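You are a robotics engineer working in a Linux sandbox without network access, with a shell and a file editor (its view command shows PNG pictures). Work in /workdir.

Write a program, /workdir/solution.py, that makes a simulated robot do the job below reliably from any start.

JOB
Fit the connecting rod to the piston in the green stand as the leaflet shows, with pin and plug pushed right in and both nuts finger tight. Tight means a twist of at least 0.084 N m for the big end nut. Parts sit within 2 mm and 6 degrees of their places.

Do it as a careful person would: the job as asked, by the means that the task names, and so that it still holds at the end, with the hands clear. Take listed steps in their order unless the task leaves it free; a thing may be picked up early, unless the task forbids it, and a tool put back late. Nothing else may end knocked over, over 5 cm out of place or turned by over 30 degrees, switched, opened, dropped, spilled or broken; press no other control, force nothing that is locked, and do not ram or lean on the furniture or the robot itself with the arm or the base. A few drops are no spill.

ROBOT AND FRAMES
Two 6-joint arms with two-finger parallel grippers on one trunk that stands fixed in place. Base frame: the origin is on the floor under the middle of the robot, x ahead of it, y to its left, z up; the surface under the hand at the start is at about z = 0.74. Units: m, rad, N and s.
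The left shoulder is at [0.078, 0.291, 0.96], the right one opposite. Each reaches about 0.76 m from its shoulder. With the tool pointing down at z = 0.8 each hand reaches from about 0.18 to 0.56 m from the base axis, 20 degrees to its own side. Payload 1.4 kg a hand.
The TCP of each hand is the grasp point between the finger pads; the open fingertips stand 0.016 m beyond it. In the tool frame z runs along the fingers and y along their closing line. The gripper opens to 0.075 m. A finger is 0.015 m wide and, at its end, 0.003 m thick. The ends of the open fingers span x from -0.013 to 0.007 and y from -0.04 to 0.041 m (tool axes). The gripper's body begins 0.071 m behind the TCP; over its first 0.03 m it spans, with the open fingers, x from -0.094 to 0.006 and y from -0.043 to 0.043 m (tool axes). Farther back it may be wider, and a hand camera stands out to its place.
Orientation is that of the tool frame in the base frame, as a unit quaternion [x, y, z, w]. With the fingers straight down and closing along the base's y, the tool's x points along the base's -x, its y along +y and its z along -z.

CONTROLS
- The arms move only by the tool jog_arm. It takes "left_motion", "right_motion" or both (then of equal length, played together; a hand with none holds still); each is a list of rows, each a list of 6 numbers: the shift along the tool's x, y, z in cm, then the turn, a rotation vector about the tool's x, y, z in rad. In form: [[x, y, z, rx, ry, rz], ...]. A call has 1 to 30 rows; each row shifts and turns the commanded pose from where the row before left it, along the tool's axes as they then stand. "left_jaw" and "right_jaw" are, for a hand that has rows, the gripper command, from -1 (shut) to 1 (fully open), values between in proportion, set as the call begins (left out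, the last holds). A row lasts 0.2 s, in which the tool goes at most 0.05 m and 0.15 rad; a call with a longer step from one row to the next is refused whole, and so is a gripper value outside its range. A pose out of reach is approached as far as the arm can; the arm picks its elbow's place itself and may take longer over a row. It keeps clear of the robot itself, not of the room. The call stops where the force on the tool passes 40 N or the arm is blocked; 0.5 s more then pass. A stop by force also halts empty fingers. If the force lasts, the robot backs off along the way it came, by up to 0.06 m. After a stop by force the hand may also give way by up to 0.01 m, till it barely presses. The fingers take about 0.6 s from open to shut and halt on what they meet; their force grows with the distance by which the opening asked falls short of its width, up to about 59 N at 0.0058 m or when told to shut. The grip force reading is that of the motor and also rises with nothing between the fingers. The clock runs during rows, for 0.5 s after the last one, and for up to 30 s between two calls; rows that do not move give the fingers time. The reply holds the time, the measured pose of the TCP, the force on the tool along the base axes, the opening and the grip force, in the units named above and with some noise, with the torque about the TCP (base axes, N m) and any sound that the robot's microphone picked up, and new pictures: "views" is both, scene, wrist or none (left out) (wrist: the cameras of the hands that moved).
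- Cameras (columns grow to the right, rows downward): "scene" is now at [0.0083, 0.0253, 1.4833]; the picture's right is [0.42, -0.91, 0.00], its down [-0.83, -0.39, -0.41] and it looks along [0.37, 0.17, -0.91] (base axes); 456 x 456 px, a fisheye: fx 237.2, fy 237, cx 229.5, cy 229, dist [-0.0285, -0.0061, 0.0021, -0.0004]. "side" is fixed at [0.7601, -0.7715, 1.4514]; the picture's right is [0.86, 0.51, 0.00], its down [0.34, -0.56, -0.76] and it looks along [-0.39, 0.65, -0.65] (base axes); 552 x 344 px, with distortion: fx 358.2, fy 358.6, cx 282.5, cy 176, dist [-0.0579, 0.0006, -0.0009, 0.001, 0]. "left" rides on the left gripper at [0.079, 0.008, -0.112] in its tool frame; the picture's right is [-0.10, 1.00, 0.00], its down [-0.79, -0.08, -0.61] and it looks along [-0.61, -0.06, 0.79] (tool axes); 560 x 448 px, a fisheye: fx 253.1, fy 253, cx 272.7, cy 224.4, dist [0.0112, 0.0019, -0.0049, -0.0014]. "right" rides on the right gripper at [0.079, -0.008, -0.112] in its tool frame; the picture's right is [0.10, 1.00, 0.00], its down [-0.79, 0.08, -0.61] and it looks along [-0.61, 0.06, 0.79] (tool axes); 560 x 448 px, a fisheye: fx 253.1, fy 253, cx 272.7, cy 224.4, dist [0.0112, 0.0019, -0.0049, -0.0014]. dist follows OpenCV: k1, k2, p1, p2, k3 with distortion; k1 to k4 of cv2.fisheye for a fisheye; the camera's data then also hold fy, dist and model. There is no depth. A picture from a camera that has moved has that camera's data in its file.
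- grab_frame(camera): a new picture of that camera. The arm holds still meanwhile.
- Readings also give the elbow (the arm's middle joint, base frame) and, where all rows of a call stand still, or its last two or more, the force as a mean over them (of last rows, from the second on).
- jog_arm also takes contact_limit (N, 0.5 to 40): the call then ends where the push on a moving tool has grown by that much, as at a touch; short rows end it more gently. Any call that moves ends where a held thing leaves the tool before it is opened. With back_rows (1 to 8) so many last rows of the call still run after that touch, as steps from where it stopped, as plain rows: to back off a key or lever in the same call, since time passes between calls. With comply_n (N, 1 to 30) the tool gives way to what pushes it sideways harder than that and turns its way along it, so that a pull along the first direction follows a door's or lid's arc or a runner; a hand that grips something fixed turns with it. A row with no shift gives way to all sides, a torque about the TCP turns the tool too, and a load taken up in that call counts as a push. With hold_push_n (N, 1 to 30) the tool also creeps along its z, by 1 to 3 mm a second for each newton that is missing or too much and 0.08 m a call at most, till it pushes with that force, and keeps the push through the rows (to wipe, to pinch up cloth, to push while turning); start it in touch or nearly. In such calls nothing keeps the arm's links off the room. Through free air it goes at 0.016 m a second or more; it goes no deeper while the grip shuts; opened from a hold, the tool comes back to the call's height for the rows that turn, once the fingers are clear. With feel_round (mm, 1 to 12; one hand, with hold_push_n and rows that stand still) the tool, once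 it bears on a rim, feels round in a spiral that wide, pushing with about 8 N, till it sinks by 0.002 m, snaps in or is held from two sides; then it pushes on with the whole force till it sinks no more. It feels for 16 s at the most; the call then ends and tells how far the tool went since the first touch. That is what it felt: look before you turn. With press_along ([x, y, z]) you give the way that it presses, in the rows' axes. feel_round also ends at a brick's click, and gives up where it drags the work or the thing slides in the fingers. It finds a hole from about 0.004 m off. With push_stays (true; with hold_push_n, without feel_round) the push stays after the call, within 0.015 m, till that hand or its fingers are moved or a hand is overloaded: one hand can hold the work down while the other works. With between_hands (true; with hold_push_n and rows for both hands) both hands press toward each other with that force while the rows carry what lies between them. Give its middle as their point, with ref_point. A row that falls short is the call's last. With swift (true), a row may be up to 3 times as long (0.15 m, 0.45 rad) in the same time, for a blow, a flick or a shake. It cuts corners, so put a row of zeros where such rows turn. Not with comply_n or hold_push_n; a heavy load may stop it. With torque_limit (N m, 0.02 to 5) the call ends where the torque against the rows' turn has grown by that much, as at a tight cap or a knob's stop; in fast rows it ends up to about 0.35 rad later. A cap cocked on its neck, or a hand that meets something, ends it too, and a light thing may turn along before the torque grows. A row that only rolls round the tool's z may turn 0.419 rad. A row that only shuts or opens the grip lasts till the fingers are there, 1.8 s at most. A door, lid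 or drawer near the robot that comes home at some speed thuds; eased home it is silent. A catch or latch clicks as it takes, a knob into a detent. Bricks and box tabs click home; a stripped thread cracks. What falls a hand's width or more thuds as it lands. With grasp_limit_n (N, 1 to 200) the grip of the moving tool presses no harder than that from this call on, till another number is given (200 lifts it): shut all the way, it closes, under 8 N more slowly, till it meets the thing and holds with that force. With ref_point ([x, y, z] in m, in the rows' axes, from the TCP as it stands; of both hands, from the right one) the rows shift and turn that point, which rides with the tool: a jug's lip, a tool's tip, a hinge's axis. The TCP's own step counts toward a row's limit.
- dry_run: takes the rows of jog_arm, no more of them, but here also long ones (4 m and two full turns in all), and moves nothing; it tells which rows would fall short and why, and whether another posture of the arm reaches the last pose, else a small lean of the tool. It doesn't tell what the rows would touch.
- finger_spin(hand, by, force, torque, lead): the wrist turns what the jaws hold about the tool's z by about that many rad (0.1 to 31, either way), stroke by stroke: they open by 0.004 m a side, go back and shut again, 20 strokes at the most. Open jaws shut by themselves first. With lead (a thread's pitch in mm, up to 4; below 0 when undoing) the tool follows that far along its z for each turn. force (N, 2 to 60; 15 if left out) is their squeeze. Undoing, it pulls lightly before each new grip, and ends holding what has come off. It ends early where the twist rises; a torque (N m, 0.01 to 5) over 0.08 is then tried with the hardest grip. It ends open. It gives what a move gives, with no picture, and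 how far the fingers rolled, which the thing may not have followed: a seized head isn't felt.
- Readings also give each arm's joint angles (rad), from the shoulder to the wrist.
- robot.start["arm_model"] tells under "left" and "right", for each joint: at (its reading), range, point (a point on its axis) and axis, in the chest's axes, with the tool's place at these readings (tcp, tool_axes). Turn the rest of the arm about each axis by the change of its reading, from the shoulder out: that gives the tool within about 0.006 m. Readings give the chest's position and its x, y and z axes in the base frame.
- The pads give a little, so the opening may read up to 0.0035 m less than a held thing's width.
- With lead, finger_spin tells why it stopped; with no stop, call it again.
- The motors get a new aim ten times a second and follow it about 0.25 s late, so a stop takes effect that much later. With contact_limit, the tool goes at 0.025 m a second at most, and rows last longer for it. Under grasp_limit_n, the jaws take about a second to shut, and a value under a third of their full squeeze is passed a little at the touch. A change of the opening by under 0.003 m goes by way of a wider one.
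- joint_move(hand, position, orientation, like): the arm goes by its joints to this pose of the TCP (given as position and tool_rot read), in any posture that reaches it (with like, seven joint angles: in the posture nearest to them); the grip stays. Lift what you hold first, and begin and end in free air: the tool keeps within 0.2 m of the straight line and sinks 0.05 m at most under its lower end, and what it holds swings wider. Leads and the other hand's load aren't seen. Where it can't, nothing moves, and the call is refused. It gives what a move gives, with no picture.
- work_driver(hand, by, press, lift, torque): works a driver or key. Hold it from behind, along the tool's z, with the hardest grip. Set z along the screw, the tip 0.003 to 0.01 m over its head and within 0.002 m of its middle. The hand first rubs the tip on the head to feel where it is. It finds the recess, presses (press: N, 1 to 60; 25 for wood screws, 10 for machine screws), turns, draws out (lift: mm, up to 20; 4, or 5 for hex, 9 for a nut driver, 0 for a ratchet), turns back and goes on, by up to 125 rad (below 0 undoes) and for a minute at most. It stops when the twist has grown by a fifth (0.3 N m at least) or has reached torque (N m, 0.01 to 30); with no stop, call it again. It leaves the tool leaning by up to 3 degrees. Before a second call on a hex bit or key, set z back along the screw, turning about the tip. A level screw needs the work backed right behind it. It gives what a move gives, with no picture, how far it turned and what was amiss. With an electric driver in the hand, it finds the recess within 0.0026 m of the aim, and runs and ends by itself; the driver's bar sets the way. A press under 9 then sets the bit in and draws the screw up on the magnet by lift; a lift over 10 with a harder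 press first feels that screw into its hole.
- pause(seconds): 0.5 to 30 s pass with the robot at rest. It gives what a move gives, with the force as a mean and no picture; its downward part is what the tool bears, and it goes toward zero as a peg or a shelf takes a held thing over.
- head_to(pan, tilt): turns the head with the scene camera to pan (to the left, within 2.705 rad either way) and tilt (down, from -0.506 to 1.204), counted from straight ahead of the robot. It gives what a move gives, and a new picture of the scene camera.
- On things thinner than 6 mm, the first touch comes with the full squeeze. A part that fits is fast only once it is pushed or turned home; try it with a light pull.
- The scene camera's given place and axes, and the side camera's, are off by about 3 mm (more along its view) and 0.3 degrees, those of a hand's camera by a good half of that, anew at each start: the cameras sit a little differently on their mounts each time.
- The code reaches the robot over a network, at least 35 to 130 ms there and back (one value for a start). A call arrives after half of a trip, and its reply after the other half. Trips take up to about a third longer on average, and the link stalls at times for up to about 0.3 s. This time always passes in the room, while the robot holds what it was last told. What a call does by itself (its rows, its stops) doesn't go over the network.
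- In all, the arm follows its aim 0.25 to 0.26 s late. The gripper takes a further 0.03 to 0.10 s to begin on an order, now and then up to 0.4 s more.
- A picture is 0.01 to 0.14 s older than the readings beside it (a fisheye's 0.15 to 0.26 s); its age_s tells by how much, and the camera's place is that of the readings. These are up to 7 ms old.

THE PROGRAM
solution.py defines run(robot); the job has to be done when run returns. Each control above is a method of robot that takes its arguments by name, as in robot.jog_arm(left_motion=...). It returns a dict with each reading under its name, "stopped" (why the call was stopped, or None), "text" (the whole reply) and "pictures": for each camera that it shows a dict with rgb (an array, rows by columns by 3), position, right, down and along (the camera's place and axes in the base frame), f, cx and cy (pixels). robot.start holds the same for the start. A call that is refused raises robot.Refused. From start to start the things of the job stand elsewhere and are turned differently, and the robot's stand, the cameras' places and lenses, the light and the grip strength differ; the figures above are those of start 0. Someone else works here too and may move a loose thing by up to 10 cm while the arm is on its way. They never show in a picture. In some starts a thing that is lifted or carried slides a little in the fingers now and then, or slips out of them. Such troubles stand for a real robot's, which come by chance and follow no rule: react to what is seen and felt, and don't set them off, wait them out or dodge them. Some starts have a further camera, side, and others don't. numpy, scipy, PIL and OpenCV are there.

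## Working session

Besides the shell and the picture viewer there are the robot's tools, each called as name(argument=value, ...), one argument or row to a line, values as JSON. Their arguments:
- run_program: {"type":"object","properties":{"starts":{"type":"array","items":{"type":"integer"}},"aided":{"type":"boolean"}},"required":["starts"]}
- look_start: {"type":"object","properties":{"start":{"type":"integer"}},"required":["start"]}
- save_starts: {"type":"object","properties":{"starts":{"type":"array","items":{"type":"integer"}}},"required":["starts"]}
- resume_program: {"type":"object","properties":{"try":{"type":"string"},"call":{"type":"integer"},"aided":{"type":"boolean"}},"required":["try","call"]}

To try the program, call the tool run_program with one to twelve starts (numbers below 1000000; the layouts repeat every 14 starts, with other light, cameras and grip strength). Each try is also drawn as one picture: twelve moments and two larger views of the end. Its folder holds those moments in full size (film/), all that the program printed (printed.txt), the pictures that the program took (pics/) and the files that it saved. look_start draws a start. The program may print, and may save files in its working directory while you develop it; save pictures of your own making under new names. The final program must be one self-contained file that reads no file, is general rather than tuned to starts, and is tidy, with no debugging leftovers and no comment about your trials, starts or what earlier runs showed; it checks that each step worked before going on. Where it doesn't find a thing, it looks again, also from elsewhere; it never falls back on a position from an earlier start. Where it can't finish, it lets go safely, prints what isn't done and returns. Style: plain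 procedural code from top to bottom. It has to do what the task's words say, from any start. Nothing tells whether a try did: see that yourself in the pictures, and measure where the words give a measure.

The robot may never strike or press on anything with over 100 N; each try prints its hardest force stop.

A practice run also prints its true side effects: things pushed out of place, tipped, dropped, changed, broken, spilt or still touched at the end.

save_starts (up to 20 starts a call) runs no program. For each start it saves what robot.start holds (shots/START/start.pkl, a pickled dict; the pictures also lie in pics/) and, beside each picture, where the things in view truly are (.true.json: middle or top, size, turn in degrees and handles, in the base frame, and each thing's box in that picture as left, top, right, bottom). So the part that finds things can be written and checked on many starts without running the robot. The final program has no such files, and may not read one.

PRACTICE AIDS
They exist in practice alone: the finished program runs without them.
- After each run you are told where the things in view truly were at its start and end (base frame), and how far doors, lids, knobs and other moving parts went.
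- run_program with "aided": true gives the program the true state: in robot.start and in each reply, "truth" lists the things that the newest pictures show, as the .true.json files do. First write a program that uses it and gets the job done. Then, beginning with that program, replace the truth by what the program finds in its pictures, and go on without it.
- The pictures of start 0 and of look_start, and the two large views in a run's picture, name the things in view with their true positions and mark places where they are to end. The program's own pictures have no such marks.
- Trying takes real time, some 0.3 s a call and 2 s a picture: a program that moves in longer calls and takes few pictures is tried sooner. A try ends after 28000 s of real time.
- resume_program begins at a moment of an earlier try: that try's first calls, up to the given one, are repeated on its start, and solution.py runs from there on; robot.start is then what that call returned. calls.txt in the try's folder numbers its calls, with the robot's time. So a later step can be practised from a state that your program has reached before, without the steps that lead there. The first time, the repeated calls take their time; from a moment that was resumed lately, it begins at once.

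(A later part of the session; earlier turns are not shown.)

```bash
cd /workdir; cat src/45_spot.py src/50_arm.py src/55_belief.py
```

```text
# ---------------------------------------------------------------- spotting things on the bench by colour and outline

PAINT = dict(stand=GREEN, leaflet=CREAM, block=CREAM, rod=STEEL, cap=STEEL, pin=STEEL, shell=COPPER, plug=COPPER,
             nut=BLACK)
SPOTTED = dict(block=0.5, rod=0.42, cap=0.33, pin=0.3, shell=0.15, plug=0.1, nut=0.25)

# The ways in which each thing can rest on the bench, the usual one first, and the turn after which each repeats.
ON_END, UPSIDE_DOWN, HALF_TURN = turn(-EY * 90 * DEG), turn(EX * np.pi), turn(EZ * np.pi)
RESTS = dict(
    stand=[(shift(), 180)], leaflet=[(shift(), 360)], block=[(shift(), 180)], rod=[(shift(z=9.3) @ ON_END, 360)],
    cap=[(shift(), 180), (shift(z=12.5) @ ON_END, 360), (shift(z=23.8) @ UPSIDE_DOWN, 180)],
    shell=[(shift(z=20), 180), (shift(z=12.5) @ ON_END, 360), (UPSIDE_DOWN, 180)],
    pin=[(shift(z=7.9), 180)], plug=[(shift(z=8.1), 360), (shift(z=10) @ ON_END, 15)],
    nut=[(shift(), 60), (shift(z=6.5) @ turn(EX * 90 * DEG), 180)])


def grown(mask, border):
    return cv2.dilate(np.uint8(mask), np.ones((2 * border + 1,) * 2, np.uint8)) > 0


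def silhouette(view, solid, border=0):
    """A mask of the pixels that a placed solid covers, and where its corner lies in the picture."""
    front = ((solid["tri"][:, 0] - view["T"][:3, 3]) * solid["normal"]).sum(1) < 0
    corners = project(view, solid["tri"][front])
    low = np.floor(corners.min((0, 1))).astype(int) - border
    count = np.zeros(2 * (np.ceil(corners.max((0, 1))).astype(int) + border + 1 - low)[::-1], np.int16)
    for triangle, sign in zip(np.int32((corners - low + 0.25) * 32), solid["sign"][front]):
        count += cv2.fillConvexPoly(np.zeros_like(count), triangle, int(sign), shift=4)
    return cv2.resize(np.float32(count > 0), None, fx=0.5, fy=0.5, interpolation=cv2.INTER_AREA) > 0.6, low


def covered(view, solids, border):
    """A mask of the whole picture: the pixels on or near these solids."""
    mask = np.zeros(view["image"].shape[:2], np.uint8)
    for solid in solids:
        ahead = ((solid["tri"] - view["T"][:3, 3]) @ view["T"][:3, 2] > 0.02).all(1)
        for triangle in project(view, solid["tri"][ahead]):
            cv2.fillConvexPoly(mask, np.int32(triangle * 16), 1, shift=4)
    return grown(mask, border)


def paint_maps(view, known, area):
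    """How much each pixel looks like each paint and like bare bench, within an area and apart from known solids.

    An area is a pose on the bench and half its length and width."""
    pixels = np.moveaxis(np.indices(view["image"].shape[:2])[::-1], 0, -1).astype(float)
    free = in_frame(view, pixels) & ~covered(view, known, 1) & ~covered(view, view["masks"], 4)
    free &= (np.abs(apply(inv(area[0]), on_level(view, pixels, BENCH))[..., :2]) < area[1]).all(-1)
    r, g, b = np.moveaxis(np.log(cv2.GaussianBlur(view["image"], (0, 0), 0.6) + 6), -1, 0)
    light, warm, green = (r + g + b) / 3, r - b, g - (r + b) / 2
    bare = free & (warm <= np.percentile(warm[free], 45) + 0.05) if free.any() else ~free
    near = cv2.GaussianBlur(np.float32(bare), (0, 0), 14) + 1e-4
    light, warm, green = (x - np.median(x[bare]) for x in (light, warm, green))
    light, warm = (x - cv2.GaussianBlur(np.float32(x * bare), (0, 0), 14) / near for x in (light, warm))

    def ramp(x, low, high):
        return np.float32(np.clip((x - low) / (high - low), 0, 1))

    copper, leafy = ramp(warm, 0.55, 0.9), ramp(green, 0.1, 0.25) * ramp(warm, 0.6, 0.4)
    maps = {GREEN: leafy, COPPER: copper, BLACK: ramp(light, -0.2, -0.6) * (1 - leafy) * (1 - copper),
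            CREAM: ramp(light, 0.1, 0.3) * ramp(warm, 0.1, 0.25), STEEL: ramp(warm, 0.07, 0.2) * (1 - leafy)}
    bench = ramp(np.abs(light), 0.4, 0.2) * ramp(warm, 0.2, 0.07)
    return {paint: shade * free for paint, shade in maps.items()}, np.where(free, bench, np.float32(0.1))


def spot(view, sort, known, area, rests):
    """Likely resting poses of a sort of thing in an area, best first, each with a score up to 1."""
    maps, bench = paint_maps(view, known, area)
    shade, solid, found = maps[PAINT[sort]], MESH[sort], []
    size = np.sort(np.ptp(solid["edge"], axis=(0, 1))) * view["focal"][0] / norm((view["T"] - area[0])[:3, 3])
    heat = cv2.GaussianBlur(shade, (0, 0), size[1] / 4) * cv2.blur(bench, (int(2 * size[2]) + 3,) * 2)
    rim = int(np.clip(size[0] / 4, 2, 6))
    for _ in range(6):
        _, peak, _, pixel = cv2.minMaxLoc(heat)
        cv2.circle(heat, pixel, int(0.6 * size[2] + 2), 0, -1)
        if peak < 0.02:
            break
        tried = []
        for rest, period in rests:
            for yaw in np.arange(0, period, 10) * DEG:
                T = turn(EZ * yaw) @ rest
                centre = (apply(T, solid["edge"]).min((0, 1)) + apply(T, solid["edge"]).max((0, 1))) / 2
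                T[:3, 3] += on_level(view, np.array(pixel), BENCH + centre[2]) - centre
                inside, low = silhouette(view, placed(solid, T), rim + 2)
                ring = grown(inside, rim + 1) & ~grown(inside, 1)
                if not inside.any():
                    continue
                reach = int(0.35 * size[2] + 2)
                a, b = (gathered(image, np.argwhere(mask)[:, ::-1] + low, 1 / mask.sum(), reach)
                        for image, mask in ((shade, inside), (0.5 * (bench + 1 - shade), ring)))
                _, score, _, at = cv2.minMaxLoc(a * b * b)
                ends = on_level(view, np.array([pixel, np.add(pixel, at) - reach]), BENCH + centre[2])
                tried.append((score, pose(p=ends[1] - ends[0]) @ T))
        found += sorted(tried, key=lambda entry: -entry[0])[:1]
    return sorted(found, key=lambda entry: -entry[0])


def best_fit(view, solid, guesses, covariance, masks, random, rounds):
    """The best of many fits that begin near the guesses, or near the best one so far."""
    fits = [fit([view], solid, T, covariance, masks) for T in guesses]
    for _ in range(rounds):
        T = nudge(max(fits, key=lambda f: f[2])[0], random.multivariate_normal(np.zeros(6), covariance))
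        fits.append(fit([view], solid, T, covariance, masks))
    T, _, score = max(fits, key=lambda f: f[2], default=(None, None, 0.0))
    return T, score


# ---------------------------------------------------------------- the arms' geometry

# What an arm's joint angles may be off by, as usual value and spread: per joint a part that wanders as it turns,
# an offset, a scale and an offset that shows only in its play; then a nudge of the hand and one of the whole arm.
ERROR_MEAN = np.r_[np.zeros(13), 2, 2.5, np.zeros(21)] * 1e-3
ERROR_SPREAD = np.r_[0.5, 0.4, 0.6, 1, 1, 1, 20, 20, 20, 35, 35, 45, [2] * 6, [0.7] * 6,
                     [1.5] * 3, [4] * 3, [7] * 3, [20] * 3] * 1e-3

# Per joint: N m for each rad that the motor trails its command, rad of flex for each N m, rad of play, rad by which
# it comes to rest to either side of its aim, and rad by which it sinks during a long move.
STIFFNESS = np.array([80, 80, 80, 10, 10, 10])
FLEX = np.array([1.3, 0.9, 0.5, 4, 3, 2]) * 1e-3
PLAY = np.array([2.4, 2.4, 2.4, 3, 2.8, 1.6]) * 1e-3
JITTER = np.array([4, 3, 5, 4, 3, 4]) * 1e-3
SAG = np.array([0, 3, 3, 0, 0, 0]) * 1e-3
MOTORS = [0, 1, 3, 4, 5, 6]
WEIGHT = dict(rod=3.0, cap=1.4)


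def make_arm(start, hand):
    """Link lengths and joint limits, with the joints counted alike on both arms."""
    model = start["arm_model"][hand]
    point = np.array(model["point"])[MOTORS] + start["chest position"]
    axis = np.array(model["axis"])[MOTORS]
    tool = pose(square(np.array(model["tool_axes"]).T), np.add(model["tcp"], start["chest position"]))
    wrist = point[4] + axis[4] * ((point[5] - point[4]) @ axis[4])
    arm = dict(hand=hand, base=np.r_[point[0, :2], point[1, 2]], wrist=apply(inv(tool), wrist),
               links=[norm((point[1] - point[0])[:2]), norm(point[2] - point[1]), norm(point[3] - point[2]),
                      norm(wrist - point[3])], limits=np.zeros((6, 2)))
    q = ideal_joints(arm, tool)[0]
    sense = np.sign((skeleton(arm, q)[2] * axis).sum(1))
    room = np.array(model["range"])[MOTORS] - np.array(model["at"])[MOTORS, None]
    arm["limits"] = np.sort(q[:, None] + sense[:, None] * room, axis=1)
    arm["limits"][2, 0] = 0.2
    arm.update(q=q, sense=sense, zeros=[], error=ERROR_MEAN.copy(), friction=np.zeros((2, 6)), holds=None,
               command=read_pose(start, hand))
    return arm


def skeleton(arm, q):
    """Tool poses as read, joint places and joint axes, for joint angles of any leading shape."""
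    q = np.asarray(q)[..., None]
    out = np.cos(q[..., 0, :]) * EX + np.sin(q[..., 0, :]) * EY
    side = np.cross(EZ, out)
    places = [arm["base"] + 0 * out, arm["base"] + arm["links"][0] * out]
    for i in (1, 2, 3):
        pitch = q[..., 1:i + 1, :].sum(-2)
        link = np.sin(pitch) * out + np.cos(pitch) * EZ
        places.append(places[-1] + arm["links"][i] * link)
    under = np.cross(side, link)
    z = np.cos(q[..., 4, :]) * link - np.sin(q[..., 4, :]) * side
    x = np.cos(q[..., 5, :]) * under + np.sin(q[..., 5, :]) * np.cross(z, under)
    R = np.stack([x, np.cross(z, x), z], -1)
    return (pose(R, places[-1] - R @ arm["wrist"]), np.stack(places + places[-1:], -2),
            np.stack([EZ + 0 * out, side, side, side, under, z], -2))


def ideal_joints(arm, T):
    """Joint angles for tool poses as read, and the angle to spare at the nearest limit (below 0: out of reach)."""
    inset, upper, fore, last = arm["links"]
    wrist = T[..., :3, 3] + T[..., :3, :3] @ arm["wrist"] - arm["base"]
    out = unit(wrist * [1, 1, 0])
    side = np.cross(EZ, out)
    x, z = T[..., :3, 0], T[..., :3, 2]
    swing = np.arcsin(np.clip(-(z * side).sum(-1), -1, 1))
    pitch = np.pi - np.arctan2((z * out).sum(-1), -z[..., 2])
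    under = np.cos(pitch)[..., None] * out - np.sin(pitch)[..., None] * EZ
    roll = np.arctan2((x * np.cross(z, under)).sum(-1), (x * under).sum(-1))
    r = norm(wrist[..., :2]) - inset - last * np.sin(pitch)
    h = wrist[..., 2] - last * np.cos(pitch)
    stretch = (r * r + h * h - upper ** 2 - fore ** 2) / (2 * upper * fore)
    elbow = np.arccos(np.clip(stretch, -1, 1))
    lift = np.arctan2(r, h) - np.arctan2(fore * np.sin(elbow), upper + fore * np.cos(elbow))
    q = np.stack([np.arctan2(out[..., 1], out[..., 0]), lift, elbow, pitch - lift - elbow, swing, roll], -1)
    return q, np.minimum(q - arm["limits"][:, 0], arm["limits"][:, 1] - q).min(-1)


def statics(arm, q):
    """The tool's pose as read, how each joint nudges it, and the torque of the arm's weight on each joint."""
    T, places, axes = skeleton(arm, q)
    rates = np.concatenate([np.cross(axes, T[..., None, :3, 3] - places), axes], -1).swapaxes(-1, -2)
    grip = T[..., None, :3, :] @ [-0.04, 0, -0.08, 1]
    centres = np.concatenate([(places[..., :5, :] + places[..., 1:, :]) / 2, grip], -2)
    borne = np.triu(np.ones((6, 6))) * [0, 14.7, 9.8, 4.4, 3.4, 5.9]
    moment = borne @ centres - borne.sum(1)[:, None] * places
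    return T, rates, (np.cross(moment, -EZ) * axes).sum(-1)


def error_rates(arm, q):
    """The ideal tool pose, and how each of the arm's errors nudges the true one away from it."""
    T, rates, _ = statics(arm, q)
    factors = [np.ones(6), np.ones(6), q - [0, 0.8, 1.2, 0.5, 0, 0], arm["slack"]]
    return T, np.concatenate([*(rates * f[..., None, :] for f in factors), both(T[..., :3, :3]),
                              carried(T[..., :3, 3] - arm["base"])], -1)


def tool_at(arm, q=None):
    """The true pose of the tool, now or at other joint angles."""
    T, rates = error_rates(arm, arm["q"] if q is None else q)
    return nudge(T, rates @ arm["error"])


def joints_for(arm, T):
    """The joint angles at which the tool truly has these poses, and the angle to spare."""
    q, spare = ideal_joints(arm, T)
    for _ in range(3):
        q, spare = ideal_joints(arm, nudge(T, -error_rates(arm, q)[1] @ arm["error"]))
    return q, spare


def windup(arm, q, lag):
    """How far motors that trail their commands by a lag run ahead of their joints, and how slack their gears are."""
    torque = STIFFNESS * lag - 1.3 * statics(arm, q)[2]
    taken = np.tanh(torque / 0.2)
    return FLEX * torque + PLAY * taken, 1 - taken ** 2


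def command_for(arm, q, way, torque=0.0):
    """The tool pose to command for joint angles, allowing for the friction of each joint's way, load and torque."""
    _, rates, weight = statics(arm, q)
    band = np.array([5, 6, 10, 10, 9.5, 10.5]) + np.array([0, 1.8, 0.9, 6.4, 10, 0]) * np.abs(weight)
    band = band + np.where(way > 0, *arm["friction"])
    torque = torque + WEIGHT.get(arm["holds"], 0) * rates[..., 2, :]
    lag = (band * way + [0, -1.5, -2.5, 0, 0, 0]) * 1e-3 + (torque + 0.12 * np.abs(torque) * way) / STIFFNESS
    return skeleton(arm, np.clip(q + lag + windup(arm, q, lag)[0], *(arm["limits"] + [0.01, -0.01]).T))[0]


# ---------------------------------------------------------------- what is known, and how well
# One covariance covers the errors of both arms and a nudge of every thing. The stand sets the frame.

THINGS = ("stand", "piston", "rod", "pin", "plug", "shell", "cap", "nut 1", "nut 2", "block")


class Unfinished(Exception):
    """A step did not work."""


class Slipped(Unfinished):
    """A thing fell out of the fingers."""


def slot(name):
    """Where an arm or a thing sits in the covariance."""
    n = len(ERROR_MEAN)
    if name in HANDS:
        return slice(n * HANDS.index(name), n * HANDS.index(name) + n)
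    return slice(2 * n + 6 * THINGS.index(name), 2 * n + 6 * THINGS.index(name) + 6)


def kind(name):
    return name.split()[0]


def read_pose(reply, hand):
    return pose(Rotation.from_quat(reply[hand + "_tool_rot"]).as_matrix(), reply[hand + "_position"])


def wander(job, arm, kept):
    """Of each joint's wandering error, keep this share and let the rest be unknown again."""
    at = slot(arm["hand"]).start + np.arange(6)
    arm["error"][:6] *= kept
    job["cov"][at] *= kept[:, None]
    job["cov"][:, at] *= kept
    job["cov"][at, at] += (1 - kept ** 2) * ERROR_SPREAD[:6] ** 2


def motor_angles(arm, reply):
    """The motors' angles from their own readings and from the tool's, which are rounded in different ways."""
    by_tool = ideal_joints(arm, read_pose(reply, arm["hand"]))[0]
    direct = arm["sense"] * np.array(reply[arm["hand"] + "_joint angles"])[MOTORS]
    if not arm["zeros"] or np.abs(by_tool - arm["q"]).max() > 0.05:
        arm["zeros"].append(by_tool - direct)
    rates = statics(arm, by_tool)[1] * np.repeat([4, 0.6], 3)[:, None]
    return by_tool + np.linalg.solve(rates.T @ rates + np.eye(6), direct + np.mean(arm["zeros"], 0) - by_tool)


def take_readings(job, reply):
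    for hand in HANDS:
        arm = job[hand]
        arm["read"], arm["gap"] = read_pose(reply, hand), reply[hand + "_finger_gap"] / MM
        motors = motor_angles(arm, reply)
        arm["lag"] = ideal_joints(arm, arm["command"])[0] - motors
        ahead, arm["slack"] = windup(arm, motors, arm["lag"])
        turned = motors - ahead - arm["q"]
        turned[0] *= np.clip((turned[0] / 0.004) ** 2, 0.25, 1)  # the first joint rests in its play and reads unsteadily
        wander(job, arm, np.exp(-np.abs(turned) / 0.15))
        arm["q"] = arm["q"] + turned


def make_job(robot):
    variance = np.r_[ERROR_SPREAD, ERROR_SPREAD, np.zeros(6 * len(THINGS))] ** 2
    trunk = (pose(p=robot.start["chest position"]), ((-200, -450, -185), (178, 450, -95)))
    job = dict(robot=robot, cov=np.diag(variance), at={}, furniture=[trunk], fitted=[], fallen=[], tried=[], bringer={},
               random=np.random.default_rng(0))
    for hand in HANDS:
        job[hand] = make_arm(robot.start, hand)
        job[hand]["mount"] = inv(read_pose(robot.start, hand)) @ stated_pose(robot.start["pictures"][hand])
    take_readings(job, robot.start)
    return job


def holder(job, name):
    return next((job[hand] for hand in HANDS if job[hand]["holds"] == name), None)


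def where(job, name):
    arm = holder(job, name)
    return tool_at(arm) @ arm["grip"] if arm else job["at"][name]


def believe(job, name, T, covariance):
    """Start afresh with a thing that no hand holds."""
    job["at"][name] = T
    job["cov"][slot(name)] = job["cov"][:, slot(name)] = 0
    job["cov"][slot(name), slot(name)] = covariance


def others(job, name):
    """The meshes of the known things that may hide this one."""
    return [placed(MESH[kind(other)], where(job, other)) for other in job["at"] if other != name]


def look(job, arm):
    """A new picture from a hand's camera."""
    picture = job["robot"].grab_frame(camera=arm["hand"])["pictures"][arm["hand"]]
    view = make_view(picture, tool_at(arm) @ arm["mount"])
    view["arm"] = arm
    return aimed(job, view)


def aimed(job, view):
    """The view with its camera and the hands in it where they are now believed to be."""
    view["T"] = tool_at(view["arm"]) @ view["arm"]["mount"]
    view["masks"] = [placed(hand_mesh(job[hand]["gap"] + more), tool_at(job[hand]) @ shift(x, 0, 1))
                     for hand in HANDS for more, x in ((-2, -1), (2, 1))]
    return view


def sight(job, view, name, least=0.5):
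    """Fit a resting thing in a hand's picture and, if it matches, learn from that about it and the arm."""
    arm, guess, solid = aimed(job, view)["arm"], job["at"][name], MESH[kind(name)]
    T, rates = error_rates(arm, arm["q"])
    carry = carried(guess[:3, 3] - T[:3, 3])
    H = np.zeros((6, len(job["cov"])))
    H[:, slot(name)], H[:, slot(arm["hand"])] = np.eye(6), -carry @ rates
    depth = np.r_[guess[:3, 3] - view["T"][:3, 3], 0, 0, 0] * (0 if name == "stand" else 0.01)
    before = H @ job["cov"] @ H.T + spread(0.2, 0.06, carry) + np.outer(depth, depth)
    found, information, score = search(view, solid, guess, before, others(job, name))
    if score < 0.62:
        begin = search(view, solid, guess, before + spread(2.5, 0.3, carry), others(job, name))[0]
        again = fit([view], solid, guess, before, others(job, name), (2.5, 2, 2), begin)
        found, information, score = max((found, information, score), again, key=lambda f: f[2])
    if score >= least:
        after = np.linalg.inv(np.linalg.inv(before) + information)
        gain = job["cov"] @ H.T @ np.linalg.inv(before)
        step = gain @ between(guess, found)
        job["cov"] -= gain @ (before - after) @ gain.T
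        for hand in HANDS:
            job[hand]["error"] += step[slot(hand)]
        for other in job["at"]:
            job["at"][other] = nudge(job["at"][other], step[slot(other)])
    return score >= least


def sight_held(job, view, covariance):
    """Fit the held thing in its own hand's picture; the covariance is in the thing's axes.

    Where it matches less well than before, it may have slid in the fingers and is sought more widely."""
    arm = aimed(job, view)["arm"]
    name, tool = arm["holds"], tool_at(arm)
    guess, solid, known = where(job, name), MESH[kind(name)], others(job, name)
    axes = both(guess[:3, :3])
    found, _, score = search(view, solid, guess, axes @ covariance @ axes.T, known)
    if score < arm["match"] - 0.15:
        slide = spread([4, 0.3, 4], [1, 9, 1], carried(guess[:3, 3] - apply(tool, TIP)) @ both(tool[:3, :3]))
        guesses = nudge(guess, job["random"].multivariate_normal(np.zeros(6), slide, 14))
        slid, better = best_fit(view, solid, guesses, slide / 4, [], job["random"], 4)
        log('slid?', score, better, between(guess, slid) * 1e3)
        if better > score + 0.1:
            found, score = slid, better
    if score >= 0.4:
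        arm["grip"], arm["match"] = inv(tool) @ found, score
    return score >= 0.4
```

```bash
cd /workdir; cat src/60_motion.py src/70_find.py
```

```text
# ---------------------------------------------------------------- keeping clear

# Balls (x, y, z, radius) that fill a hand's camera, its bracket, the motor and the fingers' rail, in the tool's frame.
BODY_BALLS = np.array([(84, 0, -119, 21)] + [(x, 0, -116, 8) for x in (0, 20, 40, 60)]
                      + [(-44, 0, z, 34) for z in (-100, -130, -160)]
                      + [(x, y, -78, 16) for x in (-82, -57, -32, -6) for y in (-32, 0, 32)]) * MM


def finger_balls(gap):
    rows = ((12, 1.8, -7), (4, 2, -13), (-5, 2.5, -20), (-15, 3, -27), (-29, 6, -36), (-44, 9, -46), (-60, 11, -76))
    return np.array([(x, side * (gap / 2 + r), z, r) for z, r, back in rows for side in (1, -1)
                     for x in np.linspace(back + r, 7 - r, 2 + -back // 18)]) * MM


def box_balls(name):
    """Balls that fill a thing's boxes, in its own frame."""
    balls = []
    for low, high in np.array(BOXES[kind(name)], float):
        r = (high - low).min() / 2
        rows = [np.linspace(a + r, b - r, int(np.ceil((b - a) / r / 1.2 - 0.7))) for a, b in zip(low, high)]
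        balls += [(*centre, r) for centre in itertools.product(*rows)]
    return np.array(balls) * MM


def load_balls(arm, gap):
    """The balls of a hand together with what it holds."""
    balls = np.vstack([BODY_BALLS, finger_balls(gap)])
    if not arm["holds"]:
        return balls
    held = box_balls(arm["holds"])
    return np.vstack([balls, np.c_[apply(arm["grip"], held[:, :3]), held[:, 3]]])


def arm_balls(arm, q, balls):
    """Centres and radii of the hand's balls and of balls along the links, at joint readings."""
    T, places = tool_at(arm, q), skeleton(arm, q)[1]
    hand = np.einsum("...ij,nj->...ni", T[..., :3, :3], balls[:, :3]) + T[..., None, :3, 3]
    share = np.linspace(0.2, 1, 5)[:, None]
    links = [places[..., [i], :] * (1 - share) + places[..., [i + 1], :] * share for i in (1, 2)]
    return np.concatenate([hand, *links, places[..., [4], :]], -2), np.r_[balls[:, 3], [0.05] * 10, 0.042]


def box_room(job, centres, radii, ignore):
    """How far balls keep from the furniture and the things that no hand holds."""
    boxes = job["furniture"] + [(T, box) for name, T in job["at"].items() for box in BOXES[kind(name)]
                                if name not in ignore and not holder(job, name)]
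    room = np.ones(centres.shape[:-2])
    for T, (low, high) in boxes:
        outside = np.abs(apply(inv(T), centres) - np.add(low, high) / 2 * MM) - np.subtract(high, low) / 2 * MM
        room = np.minimum(room, (norm(np.maximum(outside, 0)) + np.minimum(outside.max(-1), 0) - radii).min(-1))
    return room


def clearance(job, arm, q, balls, ignore=(), other=None):
    """How far the arm keeps from the bench, the things on it and perhaps the other arm, at joint readings."""
    centres, radii = arm_balls(arm, q, balls)
    room = np.minimum((centres[..., 2] - BENCH - radii).min(-1) + ("bench" in ignore),
                      box_room(job, centres, radii, ignore))
    for centre, radius in zip(*arm_balls(other, other["q"], BODY_BALLS)) if other else ():
        room = np.minimum(room, (norm(centres - centre) - radii - radius - 0.03).min(-1))
    return room


def other_arm(job, arm):
    return job[HANDS[1 - HANDS.index(arm["hand"])]]


def joint_line(a, b, step):
    return np.linspace(a, b, int(np.abs((b - a) * [1.4, 1.4, 1, 1, 1, 0.8]).max() / step) + 2)[1:]


def free_path(job, arm, goal, balls, first):
    """Joint rows to the goal that keep a margin, or as much of it as the two ends allow.

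    The first attempt is straight; later ones rise and stray more and more."""
    start, random, other = arm["q"], job["random"], other_arm(job, arm)
    ends = clearance(job, arm, np.array([start, goal]), balls, (), other)
    for margin, attempt in itertools.product((0.025, 0.008), range(first, 150)):
        rise, stray = min(0.015 * attempt, 0.2) * random.uniform(0.3, 1, 2), min(0.006 * attempt, 0.35)
        bases = [[(start + goal) / 2], [start, goal], [start], [goal]][attempt % 4] if attempt else []
        vias = [np.clip(q + up * np.array([0, -3.2, 1.6, 1, 0, 0]) + random.normal(0, stray, 6),
                        *(arm["limits"] + [0.1, -0.1]).T) for q, up in zip(bases, rise)]
        legs = list(itertools.pairwise([start, *vias, goal]))
        fine = np.vstack([joint_line(a, b, 0.04) for a, b in legs])
        tips = skeleton(arm, np.vstack([start, fine]))[0][:, :3, 3]
        gone = np.cumsum(norm(np.diff(tips, axis=0)))
        need = np.minimum(ends[0] + 10 * margin * gone, ends[1] + 10 * margin * (gone[-1] - gone)) - 0.004
        near_trunk = norm(tips[:, :2]).min() < 0.24
        if not near_trunk and (clearance(job, arm, fine, balls, (), other) >= np.minimum(need, margin)).all():
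            return np.vstack([joint_line(a, b, 0.11) for a, b in legs])
    raise Unfinished("no free way for the %s arm" % arm["hand"])


# ---------------------------------------------------------------- moving

def anchor(job, arm, T):
    """Command a pose outright; rows only add to the commanded pose, which so drifts from what it is thought to be."""
    arm["command"] = T
    take_readings(job, job["robot"].joint_move(hand=arm["hand"], position=T[:3, 3].tolist(),
                                               orientation=Rotation.from_matrix(T[:3, :3]).as_quat().tolist()))


def send(job, arm, commands, gap=None, wait=0, rest=0, **options):
    """Play commanded tool poses, with still rows before and after them. False if the arm was stopped."""
    hand, rows = arm["hand"], [[0.0] * 6] * wait
    for goal in commands:
        step = between(arm["command"], goal)
        n = int(max(norm(step[:3]) / 0.048, norm(step[3:]) / 0.145)) + 1
        for i in range(n):
            R = nudge(arm["command"], step * i / n)[:3, :3]
            rows.append(np.r_[100 * step[:3] @ R / n, step[3:] @ R / n].tolist())
        arm["command"] = goal
    rows += [[0.0] * 6] * rest
    if gap is not None:
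        options[hand + "_jaw"] = float(np.clip(gap / 37.5 - 1, -1, 1))
    for first in range(0, len(rows), 30):
        reply = job["robot"].jog_arm(**{hand + "_motion": rows[first:first + 30]}, **options)
        take_readings(job, reply)
        slipped = arm["holds"] and (arm["gap"] < 6 or "left the tool" in str(reply["stopped"]))
        if slipped or reply["stopped"] or "out of reach" in reply["text"]:
            anchor(job, arm, arm["read"])
            if slipped:
                raise Slipped("the %s slipped out of the fingers" % arm["holds"])
            return False
    return True


def ways_along(arm, rows):
    """For each row of joint angles, the way in which each joint has last turned."""
    ways, way, last = [], np.zeros(6), arm["q"]
    for q in rows:
        way, last = np.clip(way + (q - last) / 0.002, -1, 1), q
        ways.append(way)
    return np.array(ways)


def run_joints(job, arm, rows, down=0.0, **options):
    """Take the joints through these angles, bearing down with so many N, and bring them to rest."""
    ways = ways_along(arm, rows)
    rows, ways = np.vstack([rows, [rows[-1]] * 3]) - SAG, np.vstack([ways, [ways[-1]] * 2, np.zeros(6)])
    torque = -down * statics(arm, rows)[1][:, 2]
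    torque[-1] = 0
    return send(job, arm, command_for(arm, rows, ways, torque), **options)


def follow(job, arm, poses, **options):
    """Take the tool through these true poses."""
    rows, spare = joints_for(arm, np.array(poses))
    if spare.min() < -0.12:
        raise Unfinished("the %s arm does not reach" % arm["hand"])
    return run_joints(job, arm, rows, **options)


def line(A, B, mm):
    """Poses from A to B, about so many mm apart."""
    step = between(A, B)
    n = int(max(norm(step[:3]), 0.1 * norm(step[3:])) / (mm * MM)) + 1
    return [nudge(A, step * (i + 1) / n) for i in range(n)]


def travel(job, arm, T, gap=None, exact=False):
    """Go to a true pose by a free way; exact if fine work is to follow."""
    goal, spare = joints_for(arm, T)
    if spare < -0.05:
        raise Unfinished("the %s arm does not reach" % arm["hand"])
    for first in (0, 5, 13):
        rows = np.vstack([arm["q"], free_path(job, arm, goal, load_balls(arm, gap or arm["gap"]), first)])
        eased = goal + np.outer([0.45, 0.15, 0.04, 0], rows[-2] - goal)
        wait = 3 if gap and gap < arm["gap"] - 3 and len(rows) < 8 else 0
        if run_joints(job, arm, np.vstack([rows[1:-1], eased]), gap=gap, wait=wait):
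            return anchor(job, arm, arm["command"]) if exact else None
    raise Unfinished("the %s arm was stopped on its way" % arm["hand"])


def step_joints(job, arm, steps, more=0.0, rest=1, **options):
    """Turn some joints by small angles; the others are left to their friction, which holds them still."""
    way = np.sign(steps)
    return send(job, arm, command_for(arm, arm["q"] + steps + more * way, way), rest=rest, **options)


def relax(job, arm, **options):
    """Let the arm stay where it is without pushing."""
    step_joints(job, arm, np.zeros((1, 6)), **options)


def point_rates(arm, point):
    """How each joint nudges the tool, told about a point of the tool's frame."""
    return carried(tool_at(arm)[:3, :3] @ point) @ statics(arm, arm["q"])[1]


def best_step(rates, error):
    """The turn of the few joints that best takes away a weighted error; each joint that turns adds its jitter."""
    steps = []
    for joints in (list(c) for n in (1, 2, 3) for c in itertools.combinations(range(5), n)):
        steps.append(np.zeros(6))
        steps[-1][joints] = np.linalg.solve((rates.T @ rates + 400 * np.eye(6))[joints][:, joints], (error @ rates)[joints])
    return min(steps, key=lambda s: norm(error - rates @ s) ** 2 + ((rates * JITTER * (s != 0)) ** 2).sum() / 4 + 400 * s @ s)


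def trim(job, arm, point, target, way=-EZ, along=1.2, across=1.0):
    """Bring a point of the tool to a target, to within so many mm along and across a way.

    On the way it learns the joints' friction, unless it fails, since then it may have been in touch."""
    weights = (np.eye(3) / across + np.outer(way, way) * (1 / along - 1 / across)) / MM
    friction = arm["friction"]
    for _ in range(9):
        error = weights @ (target - apply(tool_at(arm), point))
        if norm(error) < 1:
            return True
        step, q = np.clip(best_step(weights @ point_rates(arm, point)[:3], error), -0.05, 0.05), arm["q"]
        if not step_joints(job, arm, step[None]):
            break
        lacking = (step - (arm["q"] - q)) * np.sign(step)
        more = np.clip(600 * lacking, np.where(lacking > 0.6 * np.abs(step), 2.5, -4), 4)
        arm["friction"] = np.clip(arm["friction"] + more * np.array([step > 0, step < 0]), -10, 16)
    arm["friction"] = friction
    return False


def lower(job, arm, point, mm):
    """Lower a point of the tool by the shoulder alone, which adds no sideways jitter."""
    step = np.eye(6)[1] * -mm * MM / point_rates(arm, point)[2, 1]
    step_joints(job, arm, np.linspace(0, 1, int(abs(mm) / 2.5) + 2)[1:, None] * step)


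def bear(job, arm, poses, point, loads, **options):
    """Go through true poses while bearing with a load (force and torque, base axes) at a point of the tool."""
    torque = np.array(loads) @ point_rates(arm, point)
    q = joints_for(arm, np.array(poses))[0]
    return send(job, arm, command_for(arm, q, np.tanh((q - arm["q"] + torque / STIFFNESS) / 0.01), torque), **options)


def set_gap(job, arm, gap, **options):
    """Open or shut the fingers with the arm at rest."""
    relax(job, arm, gap=gap, rest=5, **options)


def rest_pose(arm):
    side = 1 if arm["hand"] == "left" else -1
    return tool_at(arm, np.array([0.95 * side, 0.05, 1.5, 1.35, 0, 0]))


def park(job, arm):
    if norm(between(tool_at(arm), rest_pose(arm))[:3]) > 0.03:
        travel(job, arm, rest_pose(arm))


# ---------------------------------------------------------------- finding things

RACK = dict(pin=shift(0, 49.3, 17.7), plug=shift(1.3, 4.2, 17.7))


def on_bench(mm, degrees):
    """Covariance of a thing that rests on something level."""
    return spread([mm, mm, 0.3], [0.3, 0.3, degrees])


def scene_view(job, pan):
    for hand in HANDS:
        park(job, job[hand])
    job["robot"].head_to(pan=float(pan), tilt=0.9)
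    picture = job["robot"].grab_frame(camera="scene")["pictures"]["scene"]
    return make_view(picture, stated_pose(picture))


def bearing(point, origin=np.zeros(3)):
    return np.arctan2(point[1] - origin[1], point[0] - origin[0])


def find_stand(job):
    solid = join(MESH["stand"], MESH["piston"])
    for pan in (0, -0.5, 0.5, -1, 1):
        view = scene_view(job, pan)
        area = (turn(EZ * pan) @ shift(520, 0, BENCH / MM), (0.27, 0.5))
        guesses = [T for _, T in spot(view, "stand", [], area, RESTS["stand"])[:3]]
        T, score = best_fit(view, solid, guesses, spread([12, 12, 0.01], [0.01, 0.01, 6]), [], job["random"], 12)
        if score > 0.55:
            T = T if T[:2, 0] @ T[:2, 3] > 0 else T @ turn(EZ * np.pi)
            believe(job, "stand", T, spread(0, 0))
            believe(job, "piston", T, spread([0.4, 0.4, 0.1], [0.1, 0.1, 2]))
            job["furniture"].append((T, ((290, -1500, 0), (400, 1500, 600))))  # the wall behind the bench
            return
    raise Unfinished("the green stand was not found")


def find_leaflet(job):
    """The leaflet stands close to the work, so the arms must know where."""
    stand = job["at"]["stand"]
    for aside in (-0.1, 0.2, -0.4):
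        view = scene_view(job, bearing(stand[:3, 3]) + aside)
        facing = [(pose(stand[:3, :3]) @ turn(-EZ * 30 * DEG), 70)]
        guesses = [T for _, T in spot(view, "leaflet", others(job, None), (stand @ shift(600), (0.5, 1.0)), facing)]
        T, score = best_fit(view, MESH["leaflet"], guesses, spread([25, 25, 0.01], [0.01, 0.01, 6]),
                            others(job, None), job["random"], 40)
        if score > 0.5:
            job["leaflet"] = placed(MESH["leaflet"], T)
            job["furniture"] += [(T @ LEAFLET_LEAN, ((-3, -215, 0), (20, 215, 305))),
                                 (T, ((0, -215, 0), (195, 215, 8)))]
            return
    raise Unfinished("the leaflet was not found")


def work_area(job):
    return job["at"]["stand"] @ shift(-70), (0.29, 0.5)


def rests(job, name):
    """The ways in which a thing may be resting."""
    return RESTS[kind(name)] if name in job["fallen"] else RESTS[kind(name)][:1]


def survey(job, names):
    """Look over the bench with the head's camera and note where these loose things lie now."""
    stand = job["at"]["stand"]
    view = scene_view(job, bearing(stand[:3, 3]) + job["random"].uniform(-0.15, 0.15))
    known = [job["leaflet"]] + [placed(MESH[kind(n)], T) for n, T in job["at"].items() if n not in names]
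    for name in sorted(names, key=lambda n: ["block", "rod", "shell", "cap", "pin", "plug", "nut"].index(kind(n))):
        sort = kind(name)
        found = [T for score, T in spot(view, sort, known, work_area(job), rests(job, name)) if score > SPOTTED[sort]]
        same = [T for T in found if name in job["at"] and norm(middle(name, T) - middle(name, job["at"][name])) < 0.014]
        if found and not same:
            believe(job, name, fit([view], MESH[sort], found[0], on_bench(6, 8), known, (3, 2, 2))[0], on_bench(5, 15))
        log('survey', name, len(found), len(same), job['at'][name][:3, 3] * 1e3 if name in job['at'] else None)
        if name in job["at"]:
            known.append(placed(MESH[sort], job["at"][name]))
        known += [placed(MESH[sort], T) for T in same[:1]]


def middle(name, T):
    edges = MESH[kind(name)]["edge"]
    return apply(T, (edges.min((0, 1)) + edges.max((0, 1))) / 2)


def viewpoint(job, arm, point, direction, distance, name=None, margin=0.025):
    """A free tool pose whose camera sees a point from about this direction and distance, and how far off that is."""
    random, n = job["random"], 1500
    R = tool_axes((bearing(point, arm["base"]) + random.uniform(-1.5, 1.5, n))[:, None],
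                  random.uniform(-0.3, 1.3, (n, 1)), random.normal(0, 0.25, (n, 1)))
    sight_line = R @ rot(-EY * 18 * DEG) @ EZ
    away = distance * np.exp(np.abs(random.normal(0, 0.3, n)))
    eye = point - sight_line * away[:, None]
    T = pose(R, eye - R @ arm["mount"][:3, 3])
    q, spare = joints_for(arm, T)
    cost = norm(sight_line - unit(direction)) + 1.5 * np.log(away / distance) + 0.1 * norm(q[:, 4:])
    best = [i for i in np.argsort(cost) if spare[i] > 0.1][:200]
    hiding = join(job["leaflet"], placed(join(MESH["stand"], MESH["piston"]), job["at"]["stand"]))
    for i, room in zip(best, clearance(job, arm, q[best], load_balls(arm, 75))):
        if room > margin and (name == "stand" or not hidden(eye[i], point + 0.004 * np.eye(3), hiding).any()):
            return T[i], cost[i]
    return None, np.inf


def calibrate(job, arm):
    """Learn where the camera sits from the fingers in its picture, and the arm's errors from views of the stand."""
    views = []
    for gap in (40, 75):
        set_gap(job, arm, gap)
        views.append((dict(look(job, arm), T=arm["mount"], masks=[], only=BLACK), arm["gap"]))
    doubt = spread([1.5, 1.5, 3], 0.17, carried(-arm["mount"][:3, 3]) @ both(arm["mount"][:3, :3]))
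    for view, gap in views:
        fingers, _, score = fit([view], hand_mesh(gap), np.eye(4), doubt, reaches=(10, 7, 5, 3, 2, 2))
        log('mount', gap, fingers[:3, 3] * 1e3, score)
    arm["mount"] = inv(fingers) @ arm["mount"]
    stand, seen = job["at"]["stand"], 0
    centre = apply(stand, [0, 0, 0.075])
    for aside, down, distance in ((0, 45, 0.28), (25, 30, 0.22), (-30, 50, 0.22), (-25, 15, 0.21), (30, 55, 0.2),
                                  (35, 15, 0.2), (0, 65, 0.22), (0, 20, 0.19)):
        heading = (bearing(centre, arm["base"]) + bearing(stand[:3, 0])) / 2 + aside * DEG
        T, _ = viewpoint(job, arm, centre, rot(EZ * heading) @ rot(EY * down * DEG) @ EX, distance, "stand",
                         0.025 if seen else 0.05)
        if T is not None:
            travel(job, arm, T)
            seen += sight(job, look(job, arm), "stand")
    arm["ready"] = seen >= 4


def recognise(job, view, name, reach):
    """Find a loose thing anew in a hand's picture, within a reach of where it was believed to be."""
    sort, known = kind(name), others(job, name) + [job["leaflet"]]
    area = (pose(p=[*middle(name, job["at"][name])[:2], BENCH]), (reach, reach))
    guesses = [turn(EZ * yaw * DEG, middle(name, T)) @ T for score, T in spot(view, sort, known, area, rests(job, name))[:2]
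               for yaw in ((0, -20, 20, 45, 70, 90, 110, 135) if sort in ("shell", "nut") else (0,)) if score > 0.2]
    T, score = best_fit(view, MESH[sort], guesses, spread([3, 3, 1.5], [0.01, 0.01, 8]), known, job["random"],
                        3 * bool(guesses))
    log('recognise', name, len(guesses), score)
    if score < 0.45:
        return False
    rest = max(RESTS[sort], key=lambda entry: entry[0][2, :3] @ T[2, :3])[0]
    T[:3, 3] = on_level(view, project(view, T[:3, 3]), BENCH + rest[2, 3])
    if sort in ("block", "pin") and T[:3, 0] @ job["at"]["stand"][:3, 0] < 0:
        T = T @ HALF_TURN
    believe(job, name, T, on_bench(2, 3) + spread(0, [3, 0, 0], both(T[:3, :3])) * (sort == "shell"))
    return sight(job, view, name)


def close_view(job, point, distance, slant=0):
    """A picture of a point on the bench from above, or from one of several slants. None if no hand gets there."""
    direction = -EZ + 0.7 * bool(slant) * rot(EZ * 2.1 * slant) @ EX
    choices = [(*viewpoint(job, arm, point, direction, distance), arm) for arm in ready_arms(job)]
    T, _, arm = min(choices, key=lambda choice: choice[1], default=(None, None, None))
    if T is None:
        return None
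    travel(job, use(job, arm), T, gap=75)
    return look(job, arm)


def ready_arms(job):
    return [job[hand] for hand in HANDS if job[hand]["ready"]]


def use(job, arm):
    """Clear the other arm out of this one's way."""
    park(job, other_arm(job, arm))
    return arm


def racked(job, name):
    """Whether a part is taken to lie in its rails on the block."""
    return name in RACK and name not in job["fitted"] and (name not in job["at"] or job["at"][name][2, 3] > BENCH + 0.014)


def loose(job):
    """The things that lie free on the bench itself."""
    return [name for name in THINGS[2:] if name not in job["fitted"] and not racked(job, name)]


def lose(job, name, point):
    """Note that a thing may lie any way up; it is first looked for below a point."""
    job["fallen"].append(name)
    believe(job, name, pose(p=[*point[:2], BENCH]) @ RESTS[kind(name)][0][0], on_bench(5, 15))


def seek(job, name, slant=0, reach=0.07):
    """Look for a thing closely, about where it is believed to be. Returns the view in which it is found."""
    if name not in job["at"]:
        return None
    reach = 0.16 if name in ("rod", "block") else reach
    view = close_view(job, middle(name, job["at"][name]), 0.14 + 0.45 * reach + 0.02 * slant, slant)
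    return view if view and recognise(job, view, name, reach) else None


def find_on_block(job, name):
    for slant in range(2):
        view = seek(job, "block", slant) or locate(job, "block")
        for part in RACK:
            if racked(job, part):
                believe(job, part, job["at"]["block"] @ RACK[part], spread([1.5, 1.5, 0.5], [0.5, 0.5, 1]) * 4 ** slant)
        if sight(job, view, name):
            return view
    return lose(job, name, job["at"][name][:3, 3])


def locate(job, name):
    """Find a loose thing exactly: where it is believed to be, where the head sees it, or anywhere on the bench."""
    view = racked(job, name) and find_on_block(job, name)
    for slant in range(3):
        view = view or seek(job, name, slant)
        if view:
            return view
        survey(job, loose(job))
    spots = apply(job["at"]["stand"], list(itertools.product((-0.24, -0.08, 0.1), np.linspace(-0.4, 0.4, 6), [0])))
    last = job["at"].get(name, job["at"]["stand"])[:3, 3]
    for point in spots[np.argsort(norm(spots - last))]:
        lose(job, name, point)
        view = seek(job, name, reach=0.15) and seek(job, name)
        if view:
            return view
    del job["at"][name]
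    raise Unfinished("the %s was not found" % name)
```

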